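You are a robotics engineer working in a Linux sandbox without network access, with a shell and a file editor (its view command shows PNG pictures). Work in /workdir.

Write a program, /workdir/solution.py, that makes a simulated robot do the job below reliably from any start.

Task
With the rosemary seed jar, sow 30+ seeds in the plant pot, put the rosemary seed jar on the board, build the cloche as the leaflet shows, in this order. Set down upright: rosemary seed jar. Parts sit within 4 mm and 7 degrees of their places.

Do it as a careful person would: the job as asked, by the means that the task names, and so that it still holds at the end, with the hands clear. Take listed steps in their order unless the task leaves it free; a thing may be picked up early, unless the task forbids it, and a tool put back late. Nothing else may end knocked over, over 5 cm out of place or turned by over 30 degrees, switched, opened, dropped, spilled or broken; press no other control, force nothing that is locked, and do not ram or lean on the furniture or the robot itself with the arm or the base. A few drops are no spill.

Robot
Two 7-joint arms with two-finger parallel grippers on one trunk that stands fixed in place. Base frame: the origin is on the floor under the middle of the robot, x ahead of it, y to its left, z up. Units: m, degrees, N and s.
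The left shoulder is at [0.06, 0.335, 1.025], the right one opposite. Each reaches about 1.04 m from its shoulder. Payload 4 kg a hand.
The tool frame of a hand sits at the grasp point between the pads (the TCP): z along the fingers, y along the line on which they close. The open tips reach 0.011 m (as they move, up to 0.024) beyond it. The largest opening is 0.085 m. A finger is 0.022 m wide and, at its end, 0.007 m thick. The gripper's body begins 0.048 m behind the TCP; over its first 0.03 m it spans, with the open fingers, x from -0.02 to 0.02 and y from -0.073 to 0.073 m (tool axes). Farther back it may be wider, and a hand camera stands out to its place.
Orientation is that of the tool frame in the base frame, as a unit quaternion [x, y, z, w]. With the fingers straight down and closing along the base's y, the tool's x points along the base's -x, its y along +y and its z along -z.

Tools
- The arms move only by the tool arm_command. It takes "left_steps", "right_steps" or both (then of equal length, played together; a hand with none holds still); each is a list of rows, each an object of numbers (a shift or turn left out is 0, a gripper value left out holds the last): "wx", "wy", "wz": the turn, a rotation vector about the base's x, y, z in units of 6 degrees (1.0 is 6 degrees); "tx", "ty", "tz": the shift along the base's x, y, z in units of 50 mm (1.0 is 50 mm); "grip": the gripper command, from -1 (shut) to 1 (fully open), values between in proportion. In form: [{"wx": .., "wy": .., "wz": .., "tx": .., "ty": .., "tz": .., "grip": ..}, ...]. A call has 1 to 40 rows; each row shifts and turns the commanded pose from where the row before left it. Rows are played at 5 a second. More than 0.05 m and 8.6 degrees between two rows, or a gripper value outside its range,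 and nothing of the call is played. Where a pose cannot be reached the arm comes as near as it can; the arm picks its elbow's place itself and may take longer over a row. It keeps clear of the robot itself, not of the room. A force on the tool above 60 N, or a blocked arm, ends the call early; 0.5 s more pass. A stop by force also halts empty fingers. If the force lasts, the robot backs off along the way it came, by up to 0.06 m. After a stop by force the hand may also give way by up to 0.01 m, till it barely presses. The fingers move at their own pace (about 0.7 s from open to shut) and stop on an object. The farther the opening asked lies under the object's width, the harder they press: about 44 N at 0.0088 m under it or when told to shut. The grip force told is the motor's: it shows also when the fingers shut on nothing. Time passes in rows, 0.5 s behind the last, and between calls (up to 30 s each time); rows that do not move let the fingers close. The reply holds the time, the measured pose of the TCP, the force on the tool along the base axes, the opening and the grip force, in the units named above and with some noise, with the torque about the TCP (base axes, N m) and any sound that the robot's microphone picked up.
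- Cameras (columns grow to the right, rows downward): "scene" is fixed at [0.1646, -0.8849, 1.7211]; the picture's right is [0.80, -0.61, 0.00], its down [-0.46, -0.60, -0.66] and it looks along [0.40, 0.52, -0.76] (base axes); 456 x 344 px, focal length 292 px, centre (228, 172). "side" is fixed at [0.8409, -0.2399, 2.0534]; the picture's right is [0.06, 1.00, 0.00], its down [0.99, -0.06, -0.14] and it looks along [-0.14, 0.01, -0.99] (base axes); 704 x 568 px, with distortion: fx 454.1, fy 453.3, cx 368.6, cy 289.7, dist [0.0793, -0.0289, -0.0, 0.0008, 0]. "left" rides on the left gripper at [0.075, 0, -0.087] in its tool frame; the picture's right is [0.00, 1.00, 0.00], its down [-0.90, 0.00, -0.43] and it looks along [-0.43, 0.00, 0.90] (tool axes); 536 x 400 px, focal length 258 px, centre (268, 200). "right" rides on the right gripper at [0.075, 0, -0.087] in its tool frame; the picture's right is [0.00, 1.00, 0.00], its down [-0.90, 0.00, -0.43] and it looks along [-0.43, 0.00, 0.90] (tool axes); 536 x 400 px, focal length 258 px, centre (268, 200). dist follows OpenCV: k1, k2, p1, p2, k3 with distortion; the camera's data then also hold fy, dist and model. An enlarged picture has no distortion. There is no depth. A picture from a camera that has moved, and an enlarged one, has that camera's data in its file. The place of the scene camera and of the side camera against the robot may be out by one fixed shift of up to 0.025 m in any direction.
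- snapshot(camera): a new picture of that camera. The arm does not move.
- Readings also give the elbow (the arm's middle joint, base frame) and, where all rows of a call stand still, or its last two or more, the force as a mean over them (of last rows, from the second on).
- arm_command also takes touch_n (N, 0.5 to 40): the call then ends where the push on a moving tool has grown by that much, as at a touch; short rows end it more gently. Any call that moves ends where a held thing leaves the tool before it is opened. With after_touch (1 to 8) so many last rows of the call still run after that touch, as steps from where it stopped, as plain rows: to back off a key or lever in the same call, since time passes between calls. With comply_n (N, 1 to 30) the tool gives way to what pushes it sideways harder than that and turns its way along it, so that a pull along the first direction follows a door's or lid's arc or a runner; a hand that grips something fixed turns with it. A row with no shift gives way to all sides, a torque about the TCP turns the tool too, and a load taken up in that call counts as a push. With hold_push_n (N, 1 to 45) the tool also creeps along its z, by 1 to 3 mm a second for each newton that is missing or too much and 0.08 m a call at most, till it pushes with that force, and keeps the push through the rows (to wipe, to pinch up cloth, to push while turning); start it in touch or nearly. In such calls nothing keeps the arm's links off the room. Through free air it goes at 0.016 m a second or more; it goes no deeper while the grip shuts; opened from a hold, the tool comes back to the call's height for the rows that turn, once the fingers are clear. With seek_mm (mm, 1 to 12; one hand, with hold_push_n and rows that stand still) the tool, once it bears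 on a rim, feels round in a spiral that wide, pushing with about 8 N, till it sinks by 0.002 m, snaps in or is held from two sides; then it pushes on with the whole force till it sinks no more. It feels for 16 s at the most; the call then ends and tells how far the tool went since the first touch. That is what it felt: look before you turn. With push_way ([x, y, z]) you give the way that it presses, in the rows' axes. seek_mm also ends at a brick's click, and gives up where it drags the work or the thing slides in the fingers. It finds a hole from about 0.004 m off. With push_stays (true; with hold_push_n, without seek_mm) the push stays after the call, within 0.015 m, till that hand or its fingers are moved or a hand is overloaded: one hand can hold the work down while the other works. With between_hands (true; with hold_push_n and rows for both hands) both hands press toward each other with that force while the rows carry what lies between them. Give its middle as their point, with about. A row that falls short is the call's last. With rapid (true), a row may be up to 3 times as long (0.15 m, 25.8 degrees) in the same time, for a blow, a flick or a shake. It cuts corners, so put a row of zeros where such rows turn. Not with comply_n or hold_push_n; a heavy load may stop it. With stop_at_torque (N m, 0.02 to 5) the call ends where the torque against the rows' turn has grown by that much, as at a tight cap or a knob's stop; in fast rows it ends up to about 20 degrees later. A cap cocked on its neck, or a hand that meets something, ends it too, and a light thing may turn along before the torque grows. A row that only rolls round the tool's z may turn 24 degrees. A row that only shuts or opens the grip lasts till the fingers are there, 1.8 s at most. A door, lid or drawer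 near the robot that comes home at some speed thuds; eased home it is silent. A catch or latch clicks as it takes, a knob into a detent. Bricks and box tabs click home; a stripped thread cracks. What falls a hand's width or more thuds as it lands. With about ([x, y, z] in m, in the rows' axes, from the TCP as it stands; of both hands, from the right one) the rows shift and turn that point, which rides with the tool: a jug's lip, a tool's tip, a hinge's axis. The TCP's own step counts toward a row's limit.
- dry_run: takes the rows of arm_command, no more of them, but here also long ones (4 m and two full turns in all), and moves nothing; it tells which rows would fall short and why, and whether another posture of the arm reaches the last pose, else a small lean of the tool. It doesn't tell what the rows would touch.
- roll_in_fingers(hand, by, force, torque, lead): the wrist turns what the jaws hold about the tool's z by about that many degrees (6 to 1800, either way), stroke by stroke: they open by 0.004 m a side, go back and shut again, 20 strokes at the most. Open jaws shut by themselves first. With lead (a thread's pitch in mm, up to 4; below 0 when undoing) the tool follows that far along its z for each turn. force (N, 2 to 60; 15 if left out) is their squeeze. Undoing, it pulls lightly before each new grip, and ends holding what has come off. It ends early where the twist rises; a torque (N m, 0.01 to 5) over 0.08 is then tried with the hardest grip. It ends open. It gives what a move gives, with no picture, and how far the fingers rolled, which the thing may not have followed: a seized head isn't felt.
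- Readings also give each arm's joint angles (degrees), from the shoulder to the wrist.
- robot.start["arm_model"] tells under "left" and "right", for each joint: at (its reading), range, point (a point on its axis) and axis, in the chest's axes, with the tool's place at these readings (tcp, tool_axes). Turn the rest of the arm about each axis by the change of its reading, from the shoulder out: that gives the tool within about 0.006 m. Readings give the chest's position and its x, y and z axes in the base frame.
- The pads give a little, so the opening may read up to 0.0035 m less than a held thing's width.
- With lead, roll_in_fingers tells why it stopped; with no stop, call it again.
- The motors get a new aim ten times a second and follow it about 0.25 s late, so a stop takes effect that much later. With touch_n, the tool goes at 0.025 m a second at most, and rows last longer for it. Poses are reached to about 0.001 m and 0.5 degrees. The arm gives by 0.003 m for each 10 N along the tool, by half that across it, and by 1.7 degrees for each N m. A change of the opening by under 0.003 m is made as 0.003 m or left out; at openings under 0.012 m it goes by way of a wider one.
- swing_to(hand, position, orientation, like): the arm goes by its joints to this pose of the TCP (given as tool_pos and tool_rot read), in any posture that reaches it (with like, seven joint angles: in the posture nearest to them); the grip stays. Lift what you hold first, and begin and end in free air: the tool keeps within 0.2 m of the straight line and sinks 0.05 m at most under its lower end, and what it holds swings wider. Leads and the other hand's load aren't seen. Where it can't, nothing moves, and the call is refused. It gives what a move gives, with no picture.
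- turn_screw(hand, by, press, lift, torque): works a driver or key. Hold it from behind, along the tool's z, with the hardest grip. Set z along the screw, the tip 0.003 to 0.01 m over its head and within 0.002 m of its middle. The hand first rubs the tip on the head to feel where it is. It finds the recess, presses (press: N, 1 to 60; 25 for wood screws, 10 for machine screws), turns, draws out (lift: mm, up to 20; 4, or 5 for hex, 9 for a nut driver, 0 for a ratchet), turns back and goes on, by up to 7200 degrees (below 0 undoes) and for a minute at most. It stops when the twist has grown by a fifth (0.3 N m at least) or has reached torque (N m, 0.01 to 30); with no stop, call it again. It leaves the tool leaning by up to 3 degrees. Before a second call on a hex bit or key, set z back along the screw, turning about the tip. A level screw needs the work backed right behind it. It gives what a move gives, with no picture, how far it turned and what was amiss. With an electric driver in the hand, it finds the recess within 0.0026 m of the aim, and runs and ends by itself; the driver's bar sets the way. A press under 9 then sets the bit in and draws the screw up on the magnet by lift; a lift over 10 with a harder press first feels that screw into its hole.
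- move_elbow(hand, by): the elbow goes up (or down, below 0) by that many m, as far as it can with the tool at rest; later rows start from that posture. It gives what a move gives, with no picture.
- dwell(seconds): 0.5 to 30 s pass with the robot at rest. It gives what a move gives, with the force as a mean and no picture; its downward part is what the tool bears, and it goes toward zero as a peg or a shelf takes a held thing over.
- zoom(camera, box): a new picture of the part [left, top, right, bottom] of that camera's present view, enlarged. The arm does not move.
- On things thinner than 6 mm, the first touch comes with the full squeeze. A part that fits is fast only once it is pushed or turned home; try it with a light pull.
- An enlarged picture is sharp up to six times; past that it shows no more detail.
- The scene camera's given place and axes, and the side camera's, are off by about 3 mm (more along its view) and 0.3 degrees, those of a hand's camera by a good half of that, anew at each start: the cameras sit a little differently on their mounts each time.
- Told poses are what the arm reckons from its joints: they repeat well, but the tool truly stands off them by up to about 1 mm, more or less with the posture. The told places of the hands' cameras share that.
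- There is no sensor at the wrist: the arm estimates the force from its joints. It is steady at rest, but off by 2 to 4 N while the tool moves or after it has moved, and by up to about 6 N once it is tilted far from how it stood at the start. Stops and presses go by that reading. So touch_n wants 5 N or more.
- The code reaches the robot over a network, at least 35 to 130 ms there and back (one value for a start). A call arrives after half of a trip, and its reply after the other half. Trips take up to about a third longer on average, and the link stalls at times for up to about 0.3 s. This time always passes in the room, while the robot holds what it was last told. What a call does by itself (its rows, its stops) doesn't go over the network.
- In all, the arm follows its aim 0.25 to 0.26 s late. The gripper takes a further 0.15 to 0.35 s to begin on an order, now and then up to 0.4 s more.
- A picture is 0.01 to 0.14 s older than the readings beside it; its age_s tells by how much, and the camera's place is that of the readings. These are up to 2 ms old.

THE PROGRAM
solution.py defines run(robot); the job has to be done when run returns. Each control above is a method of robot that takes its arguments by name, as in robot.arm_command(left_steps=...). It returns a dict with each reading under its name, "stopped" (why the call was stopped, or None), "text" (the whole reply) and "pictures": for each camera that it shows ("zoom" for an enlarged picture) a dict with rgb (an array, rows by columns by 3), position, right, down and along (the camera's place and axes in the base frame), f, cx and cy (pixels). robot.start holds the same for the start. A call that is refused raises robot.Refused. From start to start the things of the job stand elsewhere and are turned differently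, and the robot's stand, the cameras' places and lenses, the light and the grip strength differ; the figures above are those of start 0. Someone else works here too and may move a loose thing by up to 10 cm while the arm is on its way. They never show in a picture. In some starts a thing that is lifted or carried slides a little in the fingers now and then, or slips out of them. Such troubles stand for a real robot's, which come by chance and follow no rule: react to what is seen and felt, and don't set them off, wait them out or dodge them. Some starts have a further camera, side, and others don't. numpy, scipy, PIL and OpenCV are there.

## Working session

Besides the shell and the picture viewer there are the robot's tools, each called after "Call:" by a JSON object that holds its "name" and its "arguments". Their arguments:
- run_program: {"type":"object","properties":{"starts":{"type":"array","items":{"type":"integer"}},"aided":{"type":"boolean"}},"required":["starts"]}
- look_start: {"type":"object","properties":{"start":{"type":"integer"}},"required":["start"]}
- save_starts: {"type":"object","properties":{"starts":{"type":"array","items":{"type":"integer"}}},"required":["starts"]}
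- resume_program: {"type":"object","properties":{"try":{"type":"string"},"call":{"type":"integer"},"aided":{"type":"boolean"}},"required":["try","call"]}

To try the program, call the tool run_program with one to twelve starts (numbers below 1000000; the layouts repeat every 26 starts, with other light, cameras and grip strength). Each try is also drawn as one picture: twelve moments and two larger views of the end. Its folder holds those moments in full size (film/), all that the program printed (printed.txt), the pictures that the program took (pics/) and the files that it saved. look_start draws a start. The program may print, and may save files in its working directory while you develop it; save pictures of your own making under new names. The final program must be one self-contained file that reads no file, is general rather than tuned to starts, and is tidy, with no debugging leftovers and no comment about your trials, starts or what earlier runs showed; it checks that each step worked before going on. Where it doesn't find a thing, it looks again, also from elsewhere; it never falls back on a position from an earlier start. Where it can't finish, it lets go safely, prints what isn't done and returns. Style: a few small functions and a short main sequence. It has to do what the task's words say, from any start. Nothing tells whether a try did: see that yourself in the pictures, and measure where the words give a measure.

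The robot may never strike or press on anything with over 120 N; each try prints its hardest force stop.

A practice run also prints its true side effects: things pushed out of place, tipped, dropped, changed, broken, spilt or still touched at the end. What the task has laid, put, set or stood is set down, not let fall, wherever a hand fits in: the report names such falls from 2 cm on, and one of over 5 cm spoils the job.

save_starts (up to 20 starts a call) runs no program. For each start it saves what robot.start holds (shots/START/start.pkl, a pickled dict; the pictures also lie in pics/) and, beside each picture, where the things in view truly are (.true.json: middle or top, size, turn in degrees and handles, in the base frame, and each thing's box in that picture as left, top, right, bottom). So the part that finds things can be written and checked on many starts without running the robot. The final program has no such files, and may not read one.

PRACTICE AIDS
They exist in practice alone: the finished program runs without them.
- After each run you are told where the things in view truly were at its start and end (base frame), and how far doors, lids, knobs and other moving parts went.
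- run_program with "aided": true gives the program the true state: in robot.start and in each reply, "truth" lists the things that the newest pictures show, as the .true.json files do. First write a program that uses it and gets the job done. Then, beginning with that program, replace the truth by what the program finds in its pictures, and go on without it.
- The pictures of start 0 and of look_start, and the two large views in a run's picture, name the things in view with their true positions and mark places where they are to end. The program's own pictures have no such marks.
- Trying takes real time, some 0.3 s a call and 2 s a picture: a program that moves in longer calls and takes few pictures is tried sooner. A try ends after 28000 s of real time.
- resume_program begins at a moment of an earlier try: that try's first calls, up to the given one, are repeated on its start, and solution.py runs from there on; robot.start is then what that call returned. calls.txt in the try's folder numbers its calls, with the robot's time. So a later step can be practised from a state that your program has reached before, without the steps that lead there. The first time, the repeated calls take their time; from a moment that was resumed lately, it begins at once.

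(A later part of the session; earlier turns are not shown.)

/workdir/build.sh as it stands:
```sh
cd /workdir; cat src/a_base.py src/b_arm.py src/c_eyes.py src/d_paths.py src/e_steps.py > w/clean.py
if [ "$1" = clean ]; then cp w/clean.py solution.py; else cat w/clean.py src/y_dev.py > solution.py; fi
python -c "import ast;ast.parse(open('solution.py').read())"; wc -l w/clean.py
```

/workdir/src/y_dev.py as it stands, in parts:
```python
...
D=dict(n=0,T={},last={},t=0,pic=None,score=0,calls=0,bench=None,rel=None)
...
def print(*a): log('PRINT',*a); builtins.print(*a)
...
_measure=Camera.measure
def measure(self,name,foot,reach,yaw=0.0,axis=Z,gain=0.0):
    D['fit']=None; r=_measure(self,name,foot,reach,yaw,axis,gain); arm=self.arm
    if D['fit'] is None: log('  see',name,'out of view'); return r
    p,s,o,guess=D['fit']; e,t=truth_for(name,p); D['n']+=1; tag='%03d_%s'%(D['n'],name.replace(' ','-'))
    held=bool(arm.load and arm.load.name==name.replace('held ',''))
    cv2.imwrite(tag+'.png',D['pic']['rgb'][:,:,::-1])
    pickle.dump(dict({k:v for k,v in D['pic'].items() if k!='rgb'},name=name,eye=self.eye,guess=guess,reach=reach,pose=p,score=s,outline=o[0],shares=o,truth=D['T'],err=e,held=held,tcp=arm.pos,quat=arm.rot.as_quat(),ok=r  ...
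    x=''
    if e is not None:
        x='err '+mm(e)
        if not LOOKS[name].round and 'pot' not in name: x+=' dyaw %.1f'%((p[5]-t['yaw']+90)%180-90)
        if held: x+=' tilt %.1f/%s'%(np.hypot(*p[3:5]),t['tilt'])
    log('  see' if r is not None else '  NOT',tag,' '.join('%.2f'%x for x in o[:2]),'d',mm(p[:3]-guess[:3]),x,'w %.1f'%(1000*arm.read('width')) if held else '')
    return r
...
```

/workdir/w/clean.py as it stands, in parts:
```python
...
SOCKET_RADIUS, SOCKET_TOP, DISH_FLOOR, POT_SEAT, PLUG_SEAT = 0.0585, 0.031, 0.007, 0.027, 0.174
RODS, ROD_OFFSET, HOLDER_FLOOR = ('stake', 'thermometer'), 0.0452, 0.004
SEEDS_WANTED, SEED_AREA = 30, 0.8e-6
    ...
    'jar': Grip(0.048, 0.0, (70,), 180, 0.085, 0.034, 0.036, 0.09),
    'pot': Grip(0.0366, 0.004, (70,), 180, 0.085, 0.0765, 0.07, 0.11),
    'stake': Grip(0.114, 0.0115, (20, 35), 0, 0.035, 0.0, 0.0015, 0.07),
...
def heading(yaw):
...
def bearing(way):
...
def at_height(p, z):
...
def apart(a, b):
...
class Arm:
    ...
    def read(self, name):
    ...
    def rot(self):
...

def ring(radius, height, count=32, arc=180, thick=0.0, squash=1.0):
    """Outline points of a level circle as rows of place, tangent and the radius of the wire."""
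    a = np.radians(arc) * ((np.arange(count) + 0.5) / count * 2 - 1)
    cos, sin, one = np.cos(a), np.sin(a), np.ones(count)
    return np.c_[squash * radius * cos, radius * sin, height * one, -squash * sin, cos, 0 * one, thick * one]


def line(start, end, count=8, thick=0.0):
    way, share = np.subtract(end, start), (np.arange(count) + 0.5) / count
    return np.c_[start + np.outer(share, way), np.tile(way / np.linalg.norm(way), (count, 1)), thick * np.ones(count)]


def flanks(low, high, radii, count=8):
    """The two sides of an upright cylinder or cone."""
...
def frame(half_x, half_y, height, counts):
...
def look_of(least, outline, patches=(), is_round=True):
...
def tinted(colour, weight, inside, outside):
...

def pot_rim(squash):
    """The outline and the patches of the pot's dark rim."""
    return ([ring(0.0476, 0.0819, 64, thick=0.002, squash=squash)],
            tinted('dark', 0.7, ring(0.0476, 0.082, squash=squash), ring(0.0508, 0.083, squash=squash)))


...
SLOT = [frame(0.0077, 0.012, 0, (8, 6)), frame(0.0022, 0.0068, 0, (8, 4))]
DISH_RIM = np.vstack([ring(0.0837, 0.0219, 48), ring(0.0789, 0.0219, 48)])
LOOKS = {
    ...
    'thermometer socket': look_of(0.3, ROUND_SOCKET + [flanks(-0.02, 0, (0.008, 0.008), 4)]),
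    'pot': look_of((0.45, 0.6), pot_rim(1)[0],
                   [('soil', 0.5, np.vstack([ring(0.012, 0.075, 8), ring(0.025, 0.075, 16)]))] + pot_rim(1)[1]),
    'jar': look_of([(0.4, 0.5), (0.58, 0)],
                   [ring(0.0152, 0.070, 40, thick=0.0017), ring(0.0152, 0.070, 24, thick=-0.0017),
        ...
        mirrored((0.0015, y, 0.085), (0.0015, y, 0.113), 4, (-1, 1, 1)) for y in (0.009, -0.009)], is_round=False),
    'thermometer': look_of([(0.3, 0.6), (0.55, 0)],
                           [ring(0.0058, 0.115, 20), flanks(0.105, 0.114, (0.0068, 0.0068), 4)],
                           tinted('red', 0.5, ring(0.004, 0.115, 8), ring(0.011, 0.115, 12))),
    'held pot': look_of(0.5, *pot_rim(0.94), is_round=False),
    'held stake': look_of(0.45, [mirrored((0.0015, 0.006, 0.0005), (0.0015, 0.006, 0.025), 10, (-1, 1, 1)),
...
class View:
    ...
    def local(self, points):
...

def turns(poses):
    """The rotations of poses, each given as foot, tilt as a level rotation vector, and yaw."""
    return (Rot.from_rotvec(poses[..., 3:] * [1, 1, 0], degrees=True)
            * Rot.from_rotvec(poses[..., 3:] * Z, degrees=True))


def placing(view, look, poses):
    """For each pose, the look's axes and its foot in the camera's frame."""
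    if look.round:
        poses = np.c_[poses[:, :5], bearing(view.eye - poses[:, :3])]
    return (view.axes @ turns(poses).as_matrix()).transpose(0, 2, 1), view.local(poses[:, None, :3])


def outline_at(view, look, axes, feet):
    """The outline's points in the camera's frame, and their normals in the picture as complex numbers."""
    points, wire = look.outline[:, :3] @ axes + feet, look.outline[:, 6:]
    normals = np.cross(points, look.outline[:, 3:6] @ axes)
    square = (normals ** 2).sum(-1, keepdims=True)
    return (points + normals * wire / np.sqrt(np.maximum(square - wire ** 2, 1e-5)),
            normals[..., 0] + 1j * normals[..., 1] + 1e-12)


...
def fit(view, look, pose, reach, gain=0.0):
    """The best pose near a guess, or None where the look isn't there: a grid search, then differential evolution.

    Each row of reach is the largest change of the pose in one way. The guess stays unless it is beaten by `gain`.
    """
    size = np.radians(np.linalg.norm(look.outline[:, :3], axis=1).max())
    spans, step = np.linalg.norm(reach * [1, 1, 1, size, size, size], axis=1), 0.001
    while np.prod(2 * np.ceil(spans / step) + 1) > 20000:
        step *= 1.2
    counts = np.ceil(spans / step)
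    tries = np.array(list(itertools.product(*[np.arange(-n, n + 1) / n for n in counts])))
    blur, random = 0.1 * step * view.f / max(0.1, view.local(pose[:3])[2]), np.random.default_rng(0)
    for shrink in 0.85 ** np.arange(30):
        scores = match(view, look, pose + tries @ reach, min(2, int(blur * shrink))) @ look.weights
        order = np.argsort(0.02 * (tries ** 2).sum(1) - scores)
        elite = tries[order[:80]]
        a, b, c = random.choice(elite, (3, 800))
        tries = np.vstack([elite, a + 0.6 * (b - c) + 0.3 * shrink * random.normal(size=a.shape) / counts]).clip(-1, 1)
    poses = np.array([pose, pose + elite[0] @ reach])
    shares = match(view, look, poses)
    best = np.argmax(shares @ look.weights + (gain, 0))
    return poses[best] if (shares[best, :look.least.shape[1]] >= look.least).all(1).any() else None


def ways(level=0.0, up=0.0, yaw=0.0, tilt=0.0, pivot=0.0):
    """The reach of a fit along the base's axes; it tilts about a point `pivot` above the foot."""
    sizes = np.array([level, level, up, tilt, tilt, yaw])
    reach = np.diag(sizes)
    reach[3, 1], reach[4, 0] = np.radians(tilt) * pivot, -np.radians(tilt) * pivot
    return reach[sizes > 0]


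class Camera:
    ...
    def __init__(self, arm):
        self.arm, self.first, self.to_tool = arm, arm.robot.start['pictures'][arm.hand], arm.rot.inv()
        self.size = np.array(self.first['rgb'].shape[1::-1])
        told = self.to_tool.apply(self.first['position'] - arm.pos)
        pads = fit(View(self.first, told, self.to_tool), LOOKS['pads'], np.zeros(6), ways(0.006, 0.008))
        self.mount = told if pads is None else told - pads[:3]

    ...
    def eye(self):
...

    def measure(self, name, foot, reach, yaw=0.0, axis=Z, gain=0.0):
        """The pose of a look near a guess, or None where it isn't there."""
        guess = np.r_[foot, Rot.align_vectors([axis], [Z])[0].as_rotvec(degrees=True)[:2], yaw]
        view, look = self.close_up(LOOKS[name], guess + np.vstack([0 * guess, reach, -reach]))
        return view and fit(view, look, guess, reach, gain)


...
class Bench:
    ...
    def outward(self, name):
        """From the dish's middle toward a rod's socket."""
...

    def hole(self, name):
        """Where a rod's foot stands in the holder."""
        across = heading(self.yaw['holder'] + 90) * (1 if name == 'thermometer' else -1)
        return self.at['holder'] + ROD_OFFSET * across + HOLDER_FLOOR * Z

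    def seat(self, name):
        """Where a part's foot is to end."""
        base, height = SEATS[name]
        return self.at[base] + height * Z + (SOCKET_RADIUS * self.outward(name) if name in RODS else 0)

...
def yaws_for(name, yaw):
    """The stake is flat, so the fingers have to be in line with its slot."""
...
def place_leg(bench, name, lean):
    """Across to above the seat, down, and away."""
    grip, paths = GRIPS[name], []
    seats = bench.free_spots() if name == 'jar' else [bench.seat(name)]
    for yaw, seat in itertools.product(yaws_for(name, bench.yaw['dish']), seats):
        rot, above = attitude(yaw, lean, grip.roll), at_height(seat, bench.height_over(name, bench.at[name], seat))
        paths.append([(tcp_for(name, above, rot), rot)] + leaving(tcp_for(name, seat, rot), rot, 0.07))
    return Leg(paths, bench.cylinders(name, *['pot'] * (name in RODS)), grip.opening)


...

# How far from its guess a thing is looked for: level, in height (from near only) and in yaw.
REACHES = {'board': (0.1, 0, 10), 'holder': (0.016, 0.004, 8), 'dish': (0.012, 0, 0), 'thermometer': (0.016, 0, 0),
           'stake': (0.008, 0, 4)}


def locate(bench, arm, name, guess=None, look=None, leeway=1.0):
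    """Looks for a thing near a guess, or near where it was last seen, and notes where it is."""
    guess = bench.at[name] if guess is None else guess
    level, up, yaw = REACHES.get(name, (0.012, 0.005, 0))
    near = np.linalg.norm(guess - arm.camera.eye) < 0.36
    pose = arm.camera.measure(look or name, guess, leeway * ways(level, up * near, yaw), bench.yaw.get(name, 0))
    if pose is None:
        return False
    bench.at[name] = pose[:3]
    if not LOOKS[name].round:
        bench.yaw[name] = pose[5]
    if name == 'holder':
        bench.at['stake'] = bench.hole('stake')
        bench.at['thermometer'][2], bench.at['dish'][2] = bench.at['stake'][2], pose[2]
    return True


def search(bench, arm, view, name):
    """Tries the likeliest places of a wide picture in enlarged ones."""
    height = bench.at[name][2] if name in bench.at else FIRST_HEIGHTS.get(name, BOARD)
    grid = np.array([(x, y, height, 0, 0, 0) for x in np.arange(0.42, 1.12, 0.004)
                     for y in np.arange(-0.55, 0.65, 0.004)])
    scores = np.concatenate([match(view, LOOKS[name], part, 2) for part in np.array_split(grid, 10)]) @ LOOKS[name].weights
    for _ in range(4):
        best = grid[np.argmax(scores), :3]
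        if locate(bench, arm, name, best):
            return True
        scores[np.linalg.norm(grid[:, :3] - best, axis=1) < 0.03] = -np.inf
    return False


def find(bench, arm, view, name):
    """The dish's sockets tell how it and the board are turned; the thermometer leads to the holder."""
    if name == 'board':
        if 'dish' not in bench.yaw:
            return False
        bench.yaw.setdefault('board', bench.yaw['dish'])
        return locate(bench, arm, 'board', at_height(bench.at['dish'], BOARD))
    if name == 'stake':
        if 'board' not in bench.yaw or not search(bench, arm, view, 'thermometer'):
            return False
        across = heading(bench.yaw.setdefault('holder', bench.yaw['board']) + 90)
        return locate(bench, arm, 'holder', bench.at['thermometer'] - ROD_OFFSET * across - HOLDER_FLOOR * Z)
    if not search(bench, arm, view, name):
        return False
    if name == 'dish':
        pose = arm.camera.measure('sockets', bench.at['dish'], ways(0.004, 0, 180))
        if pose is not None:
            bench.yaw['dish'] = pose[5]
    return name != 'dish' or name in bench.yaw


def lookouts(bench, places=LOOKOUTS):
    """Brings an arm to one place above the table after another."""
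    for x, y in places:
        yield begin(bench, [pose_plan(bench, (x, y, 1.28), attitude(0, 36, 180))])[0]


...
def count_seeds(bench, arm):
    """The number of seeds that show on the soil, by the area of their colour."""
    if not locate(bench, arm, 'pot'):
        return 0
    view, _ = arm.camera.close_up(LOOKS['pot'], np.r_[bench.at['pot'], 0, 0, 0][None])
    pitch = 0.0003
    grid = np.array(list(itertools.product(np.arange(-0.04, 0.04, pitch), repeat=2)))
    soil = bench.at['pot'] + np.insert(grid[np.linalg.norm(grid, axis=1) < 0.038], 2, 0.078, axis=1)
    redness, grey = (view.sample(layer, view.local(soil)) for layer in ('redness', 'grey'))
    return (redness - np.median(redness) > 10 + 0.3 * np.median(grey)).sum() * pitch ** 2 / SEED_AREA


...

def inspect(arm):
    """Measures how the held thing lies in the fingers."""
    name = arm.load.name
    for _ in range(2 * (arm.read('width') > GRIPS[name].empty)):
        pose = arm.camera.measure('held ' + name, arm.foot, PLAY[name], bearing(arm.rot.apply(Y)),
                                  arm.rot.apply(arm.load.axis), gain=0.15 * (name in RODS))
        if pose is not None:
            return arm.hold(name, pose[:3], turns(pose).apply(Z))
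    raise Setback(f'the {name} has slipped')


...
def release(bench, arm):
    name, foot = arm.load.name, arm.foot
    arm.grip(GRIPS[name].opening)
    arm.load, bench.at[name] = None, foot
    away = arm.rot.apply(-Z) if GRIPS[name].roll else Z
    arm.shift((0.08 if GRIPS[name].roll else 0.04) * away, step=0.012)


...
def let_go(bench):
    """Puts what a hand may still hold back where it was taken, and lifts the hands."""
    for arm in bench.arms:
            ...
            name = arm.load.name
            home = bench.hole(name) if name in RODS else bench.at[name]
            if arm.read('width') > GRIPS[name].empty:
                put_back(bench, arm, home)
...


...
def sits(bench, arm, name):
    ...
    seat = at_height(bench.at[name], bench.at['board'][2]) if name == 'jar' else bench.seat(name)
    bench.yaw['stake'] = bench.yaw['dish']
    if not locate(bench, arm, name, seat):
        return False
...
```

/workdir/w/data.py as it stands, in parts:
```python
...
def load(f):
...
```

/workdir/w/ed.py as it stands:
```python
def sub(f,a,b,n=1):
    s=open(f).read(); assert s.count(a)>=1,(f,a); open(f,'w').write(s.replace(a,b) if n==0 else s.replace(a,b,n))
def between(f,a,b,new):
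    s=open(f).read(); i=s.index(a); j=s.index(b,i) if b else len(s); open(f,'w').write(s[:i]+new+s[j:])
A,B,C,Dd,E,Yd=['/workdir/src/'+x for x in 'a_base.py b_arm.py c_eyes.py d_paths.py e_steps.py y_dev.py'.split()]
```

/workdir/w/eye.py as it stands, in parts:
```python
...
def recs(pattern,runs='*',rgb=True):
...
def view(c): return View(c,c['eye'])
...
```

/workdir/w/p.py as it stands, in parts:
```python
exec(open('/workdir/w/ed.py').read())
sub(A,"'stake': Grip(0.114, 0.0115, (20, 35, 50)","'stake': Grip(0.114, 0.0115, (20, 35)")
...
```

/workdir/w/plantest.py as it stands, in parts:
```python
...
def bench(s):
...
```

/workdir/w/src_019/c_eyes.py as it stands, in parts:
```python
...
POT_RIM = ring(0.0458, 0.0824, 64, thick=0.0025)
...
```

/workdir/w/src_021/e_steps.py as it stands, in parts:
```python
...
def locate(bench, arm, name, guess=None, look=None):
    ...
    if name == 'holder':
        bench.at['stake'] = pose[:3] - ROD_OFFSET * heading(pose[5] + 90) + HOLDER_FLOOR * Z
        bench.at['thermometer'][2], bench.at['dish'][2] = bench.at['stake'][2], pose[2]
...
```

```bash
cd /workdir && cat > w/t16.py <<'E'
exec(open('/workdir/w/eye.py').read())
import os
for d in sorted(glob.glob('/workdir/runs/02[012]*')):
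    r=os.path.basename(d); H=recs('holder',r,False); P=recs('held-pot',r,False); S=recs('pot',r,False)
    T={}
    for c in H+P+S:
        for k in ('dish','holder','jar','pot'):
            if k in c['truth'] and k not in T: T[k]=c['truth'][k]['foot_top_z'][0]
    sit=[c for c in S if c['ctx']=='sits']
    print(r[:3],r[9:],'dish',T.get('dish'),'holder',T.get('holder'),'est',[round(1000*c['pose'][2],1) for c in H[1:5]],'pot sits',[round(1000*(c['pose'][2]-POT_SEAT),1) for c in sit[:1]])
E
python w/t16.py | sed 's/np.float64//g; s/[()]//g'
```

```text
020 26 dish 0.808 holder 0.808 est [807.4, 806.7, 807.7, 807.1] pot sits [809.5]
020 27 dish 0.808 holder 0.808 est [807.5, 807.4, 807.4, 807.6] pot sits [809.1]
020 28 dish 0.808 holder 0.809 est [811.9, 810.9, 812.8, 811.8] pot sits [810.0]
020 29 dish 0.808 holder 0.808 est [808.1, 808.4, 807.4, 808.2] pot sits [812.3]
020 30 dish 0.808 holder 0.808 est [808.4, 808.4, 807.9, 808.0] pot sits [809.1]
020 31 dish 0.808 holder 0.808 est [808.4, 807.9, 808.1, 807.9] pot sits [808.9]
020 32 dish 0.808 holder 0.808 est [807.3, 808.3, 807.3, 807.6] pot sits [808.6]
020 33 dish 0.808 holder 0.808 est [806.9, 806.8, 807.4, 807.6] pot sits [808.1]
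020 34 dish 0.808 holder 0.808 est [808.0, 807.6, 808.3, 808.2] pot sits [808.4]
020 35 dish 0.808 holder 0.808 est [807.1, 807.4, 807.3, 807.5] pot sits [808.6]
020 36 dish 0.808 holder 0.808 est [807.1, 808.3, 807.9, 808.1] pot sits [808.1]
020 37 dish 0.808 holder 0.808 est [807.8, 808.3, 807.9, 807.9] pot sits [808.3]
021 38 dish 0.808 holder 0.808 est [809.2, 809.2, 812.3, 816.1] pot sits [809.6]
021 39 dish 0.808 holder 0.808 est [808.6, 808.0, 808.1, 808.0] pot sits [808.2]
021 40 dish 0.808 holder 0.808 est [] pot sits []
021 41 dish 0.808 holder 0.808 est [807.4, 807.8, 807.9, 807.9] pot sits [809.4]
021 42 dish 0.808 holder 0.808 est [806.9, 808.3, 808.3, 808.2] pot sits [809.6]
021 43 dish 0.808 holder 0.808 est [807.0, 807.1, 807.1, 807.0] pot sits [808.5]
021 44 dish 0.808 holder 0.808 est [806.8, 806.7, 807.2, 807.1] pot sits [807.4]
021 45 dish 0.808 holder 0.808 est [807.6, 807.6, 807.6, 806.6] pot sits [808.2]
021 46 dish 0.808 holder 0.808 est [807.8, 807.8, 807.7, 808.2] pot sits [808.5]
021 47 dish 0.808 holder 0.808 est [809.7, 809.3, 812.1, 815.3] pot sits [807.5]
021 48 dish 0.808 holder 0.808 est [807.2, 807.8, 807.5, 807.7] pot sits [808.7]
021 49 dish 0.808 holder 0.808 est [805.5, 805.6, 806.0, 805.8] pot sits [808.4]
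022 38 dish 0.808 holder 0.808 est [809.2, 809.3, 809.7, 809.9] pot sits [809.7]
022 40 dish 0.808 holder 0.808 est [806.9, 806.9, 806.7, 807.1] pot sits [809.0]
022 44 dish 0.808 holder 0.808 est [] pot sits [804.3]
022 46 dish 0.808 holder 0.808 est [808.2, 807.6, 807.8, 807.8] pot sits [808.8]
022 47 dish 0.808 holder 0.808 est [808.4, 808.3, 808.3, 808.3] pot sits [808.3]
022 49 dish 0.808 holder 0.808 est [808.3, 807.5, 807.8, 807.6] pot sits [808.1]
022 50 dish 0.808 holder 0.808 est [806.8, 806.5, 806.8, 807.0] pot sits [809.5]
022 51 dish 0.808 holder 0.808 est [808.8, 809.1, 809.6, 809.6] pot sits [807.9]
022 52 dish 0.808 holder 0.808 est [809.6, 809.3, 808.9, 808.9] pot sits [809.4]
022 53 dish 0.808 holder 0.808 est [807.6, 807.5, 807.3, 807.8] pot sits [807.5]
022 54 dish 0.808 holder 0.809 est [811.6, 811.9, 812.1, 812.1] pot sits [811.0]
022 55 dish 0.808 holder 0.808 est [811.1, 811.6, 811.2, 811.1] pot sits [810.3]
```

```bash
cd /workdir && cp -r src w/src_023 && cat > w/e1.py <<'E'
exec(open('/workdir/w/ed.py').read())
# pot grip
sub(A,"0.085, 0.0765, 0.07, 0.11)","0.085, 0.0745, 0.068, 0.11)")
# squash as a seventh value of a pose
between(C,"def ring(","def line(",'''def ring(radius, height, count=32, arc=180, thick=0.0):
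    """Outline points of a level circle as rows of place, tangent and the radius of the wire."""
    a = np.radians(arc) * ((np.arange(count) + 0.5) / count * 2 - 1)
    cos, sin, one = np.cos(a), np.sin(a), np.ones(count)
    return np.c_[radius * cos, radius * sin, height * one, -sin, cos, 0 * one, thick * one]


''')
between(C,"def pot_rim(","PADS =","")
sub(C,"DISH_RIM = np","POT_RIM = [ring(0.0476, 0.0819, 64, thick=0.002)], tinted('dark', 0.7, ring(0.0476, 0.082), ring(0.0508, 0.083))\nDISH_RIM = np")
between(C,"    'pot': look_of(","    'jar': look_of",'''    'pot': look_of((0.45, 0.6), POT_RIM[0],
                   [('soil', 0.5, np.vstack([ring(0.012, 0.075, 8), ring(0.025, 0.075, 16)]))] + POT_RIM[1], is_round=False),
''')
sub(C,"look_of(0.5, *pot_rim(0.94), is_round=False)","look_of(0.5, *POT_RIM, is_round=False)")
between(C,"    'thermometer': look_of(","    'held pot'",'''    'thermometer': look_of([(0.46, 0.5), (0.6, 0)], [ring(0.0058, 0.115, 20), flanks(0.095, 0.114, (0.0068, 0.0068))],
                           tinted('red', 0.3, [ring(0.004, 0.115, 4), ring(0.0068, 0.111, 6, 60)], ring(0.012, 0.115, 12))),
''')
between(C,"def turns(","def outline_at(",'''def turns(poses):
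    """The rotations of poses, each given as foot, tilt as a level rotation vector, yaw, and squash along x."""
    return (Rot.from_rotvec(poses[..., 3:6] * [1, 1, 0], degrees=True)
            * Rot.from_rotvec(poses[..., 3:6] * Z, degrees=True))


def placing(view, look, poses):
    """For each pose, the look's axes and its foot in the camera's frame."""
    if look.round:
        poses = np.c_[poses[:, :5], bearing(view.eye - poses[:, :3]), poses[:, 6]]
    axes = view.axes @ turns(poses).as_matrix() * (1 - poses[:, None, 6:] * X)
    return axes.transpose(0, 2, 1), view.local(poses[:, None, :3])


''')
between(C,"    size = np.radians(np.linalg.norm(look.outline","    while np.prod",'''    size = np.linalg.norm(look.outline[:, :3], axis=1).max()
    spans, step = np.linalg.norm(reach * np.r_[1, 1, 1, np.radians([size] * 3), size], axis=1), 0.001
''')
sub(C,"def ways(level=0.0, up=0.0, yaw=0.0, tilt=0.0, pivot=0.0):","def ways(level=0.0, up=0.0, yaw=0.0, tilt=0.0, pivot=0.0, squash=0.0):")
sub(C,"[level, level, up, tilt, tilt, yaw])","[level, level, up, tilt, tilt, yaw, squash])")
sub(C,"LOOKS['pads'], np.zeros(6)","LOOKS['pads'], np.zeros(7)")
sub(C,"axis=Z, gain=0.0):\n        \"\"\"The pose of a look near","axis=Z, squash=0.0, gain=0.0):\n        \"\"\"The pose of a look near")
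sub(C,"as_rotvec(degrees=True)[:2], yaw]","as_rotvec(degrees=True)[:2], yaw, squash]")
# thermometer: camera on the outer side
sub(Dd,'''    for yaw, seat in itertools.product(yaws_for(name, bench.yaw['dish']), seats):
''','''    yaws = yaws_for(name, bench.yaw['dish'])
    if name in RODS:
        yaws = [yaw for yaw in yaws if heading(yaw) @ bench.outward(name) < 0.1]
    for yaw, seat in itertools.product(yaws, seats):
''')
sub(Dd,'"""Across to above the seat, down, and away."""','"""Across to above the seat, down, and away; the pot must not hide a rod\'s socket from the camera."""')
between(E,"# How far from its guess","def search(",'''# How far from its guess a thing is looked for, in the terms of `ways`.
REACHES = {'board': (0.1, 0, 10), 'holder': (0.016, 0.004, 8), 'dish': (0.012, 0), 'stake': (0.008, 0, 4),
           'thermometer': (0.016, 0, 0, 7, 0.115)}


def locate(bench, arm, name, guess=None, look=None, leeway=1.0):
    """Looks for a thing near a guess, or near where it was last seen, and notes where it is.

    Heights are judged from near only, and a pot that has been held may still be a little oval.
    """
    guess = bench.at[name] if guess is None else guess
    level, up, *turn = REACHES.get(name, (0.012, 0.005))
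    near, squash = np.linalg.norm(guess - arm.camera.eye) < 0.36, 0.03 * (name == 'pot' and name in bench.yaw)
    pose = arm.camera.measure(look or name, guess, ways(leeway * level, leeway * up * near, *turn, squash=squash),
                              bench.yaw.get(name, 0), squash=squash)
    if pose is None:
        return False
    bench.at[name] = pose[:3] + 0.115 * (turns(pose).apply(Z) - Z)
    if turn:
        bench.yaw[name] = pose[5]
    if name == 'holder':
        bench.at['stake'] = bench.hole('stake')
        bench.at['thermometer'][2] = bench.at['stake'][2]
    return True


''')
sub(E,"(x, y, height, 0, 0, 0) for x","(x, y, height, 0, 0, 0, 0) for x")
between(E,"def find(","def lookouts(",'''def find_dish(bench, arm, view):
    """Its sockets tell how it is turned; once they may be hidden, they are asked only if it has moved."""
    before = bench.at.get('dish')
    if not search(bench, arm, view, 'dish'):
        return False
    if 'dish' in bench.yaw and apart(before, bench.at['dish']) < 0.008:
        bench.at['dish'] = before
        return True
    pose = arm.camera.measure('sockets', bench.at['dish'], ways(0.004, 0, 180))
    if pose is not None:
        bench.yaw['dish'] = pose[5]
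    return pose is not None


def find(bench, arm, view, name):
    """The dish leads to the board, and the thermometer to the holder with the stake."""
    if name == 'dish':
        return find_dish(bench, arm, view)
    if name == 'board':
        if 'dish' not in bench.yaw:
            return False
        bench.yaw.setdefault('board', bench.yaw['dish'])
        return locate(bench, arm, 'board', bench.at['dish'])
    if name == 'stake':
        if 'board' not in bench.yaw or not search(bench, arm, view, 'thermometer'):
            return False
        across = heading(bench.yaw.setdefault('holder', bench.yaw['board']) + 90)
        return locate(bench, arm, 'holder', bench.at['thermometer'] - ROD_OFFSET * across - HOLDER_FLOOR * Z)
    return search(bench, arm, view, name)


''')
sub(E,"np.r_[bench.at['pot'], 0, 0, 0][None]","np.r_[bench.at['pot'], 0, 0, 0, 0][None]")
sub(E,"arm.rot.apply(arm.load.axis), gain=0.15 * (name in RODS))","arm.rot.apply(arm.load.axis), squash=0.07 * (name == 'pot'), gain=0.15 * (name in RODS))")
sub(E,"""    inspect(arm)
    return arm, np.degrees""","""    inspect(arm)
    bench.at[name] = at_height(arm.foot, bench.at[name][2])
    return arm, np.degrees""")
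sub(E,"    arm.load, bench.at[name] = None, foot\n","    arm.load, bench.at[name], bench.yaw[name] = None, foot, bearing(arm.rot.apply(Y))\n")
sub(E,"    bench.yaw['stake'] = bench.yaw['dish']\n","")
sub(E,"            home = bench.hole(name) if name in RODS else bench.at[name]\n","            home = bench.at[name]\n")
sub(Yd,"axis=Z,gain=0.0):\n    D['fit']=None; r=_measure(self,name,foot,reach,yaw,axis,gain)","axis=Z,squash=0.0,gain=0.0):\n    D['fit']=None; r=_measure(self,name,foot,reach,yaw,axis,squash,gain)")
sub(Yd,"        if held: x+=","        if name=='pot' and p[6]: x+=' squash %.3f'%p[6]\n        if name=='thermometer': x+=' tilt %.1f/%s'%(np.hypot(*p[3:5]),t['tilt'])\n        if held: x+=")
E
python w/e1.py && sh build.sh && grep -n "at\['stake'\]\|at\['thermometer'\]\|\.hole(" src/*.py | grep -v x_aided
```

```text
1121 w/clean.py
src/e_steps.py:29:        bench.at['stake'] = bench.hole('stake')
src/e_steps.py:30:        bench.at['thermometer'][2] = bench.at['stake'][2]
src/e_steps.py:75:        return locate(bench, arm, 'holder', bench.at['thermometer'] - ROD_OFFSET * across - HOLDER_FLOOR * Z)
src/e_steps.py:329:    aside = out * (0.0025 + out @ ((bench.at['stake'] + bench.at['thermometer']) / 2 - bench.at['dish']))
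```

```bash
cd /workdir && cat > w/e2.py <<'E'
exec(open('/workdir/w/ed.py').read())
between(E,"# How far from its guess","def search(",'''# How far from its guess a thing is looked for: level, in height (from near only) and in yaw.
REACHES = {'board': (0.1, 0, 10), 'holder': (0.016, 0.004, 8), 'dish': (0.012, 0, 0), 'thermometer': (0.016, 0, 0),
           'stake': (0.008, 0, 4)}


def locate(bench, arm, name, guess=None, look=None, leeway=1.0):
    """Looks for a thing near a guess, or near where it was last seen, and notes where it is.

    The thermometer may lean, and then its top counts. A pot that has been held may still be a little oval.
    """
    guess = bench.at[name] if guess is None else guess
    level, up, yaw = leeway * np.array(REACHES.get(name, (0.012, 0.005, 0)))
    near = np.linalg.norm(guess - arm.camera.eye) < 0.36
    tilt, squash = 7 * (name == 'thermometer'), 0.03 * (name == 'pot' and name in bench.yaw)
    pose = arm.camera.measure(look or name, guess, ways(level, up * near, yaw, tilt, ROD_LENGTH, squash),
                              bench.yaw.get(name, 0), squash=squash)
    if pose is None:
        return False
    bench.at[name] = pose[:3] + ROD_LENGTH * at_height(turns(pose).apply(Z), 0)
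    if yaw:
        bench.yaw[name] = pose[5]
    if name == 'holder':
        bench.at['stake'] = bench.hole('stake')
        bench.at['thermometer'][2] = bench.at['stake'][2]
    return True


''')
sub(A,"RODS, ROD_OFFSET, HOLDER_FLOOR = ('stake', 'thermometer'), 0.0452, 0.004","RODS, ROD_LENGTH, ROD_OFFSET, HOLDER_FLOOR = ('stake', 'thermometer'), 0.115, 0.0452, 0.004")
between(Dd,"    def hole(","    def seat(","")
sub(E,"bench.at['stake'] = bench.hole('stake')","bench.at['stake'] = pose[:3] - ROD_OFFSET * heading(pose[5] + 90) + HOLDER_FLOOR * Z")
E
python w/e2.py && sh build.sh
```

```text
1117 w/clean.py
```

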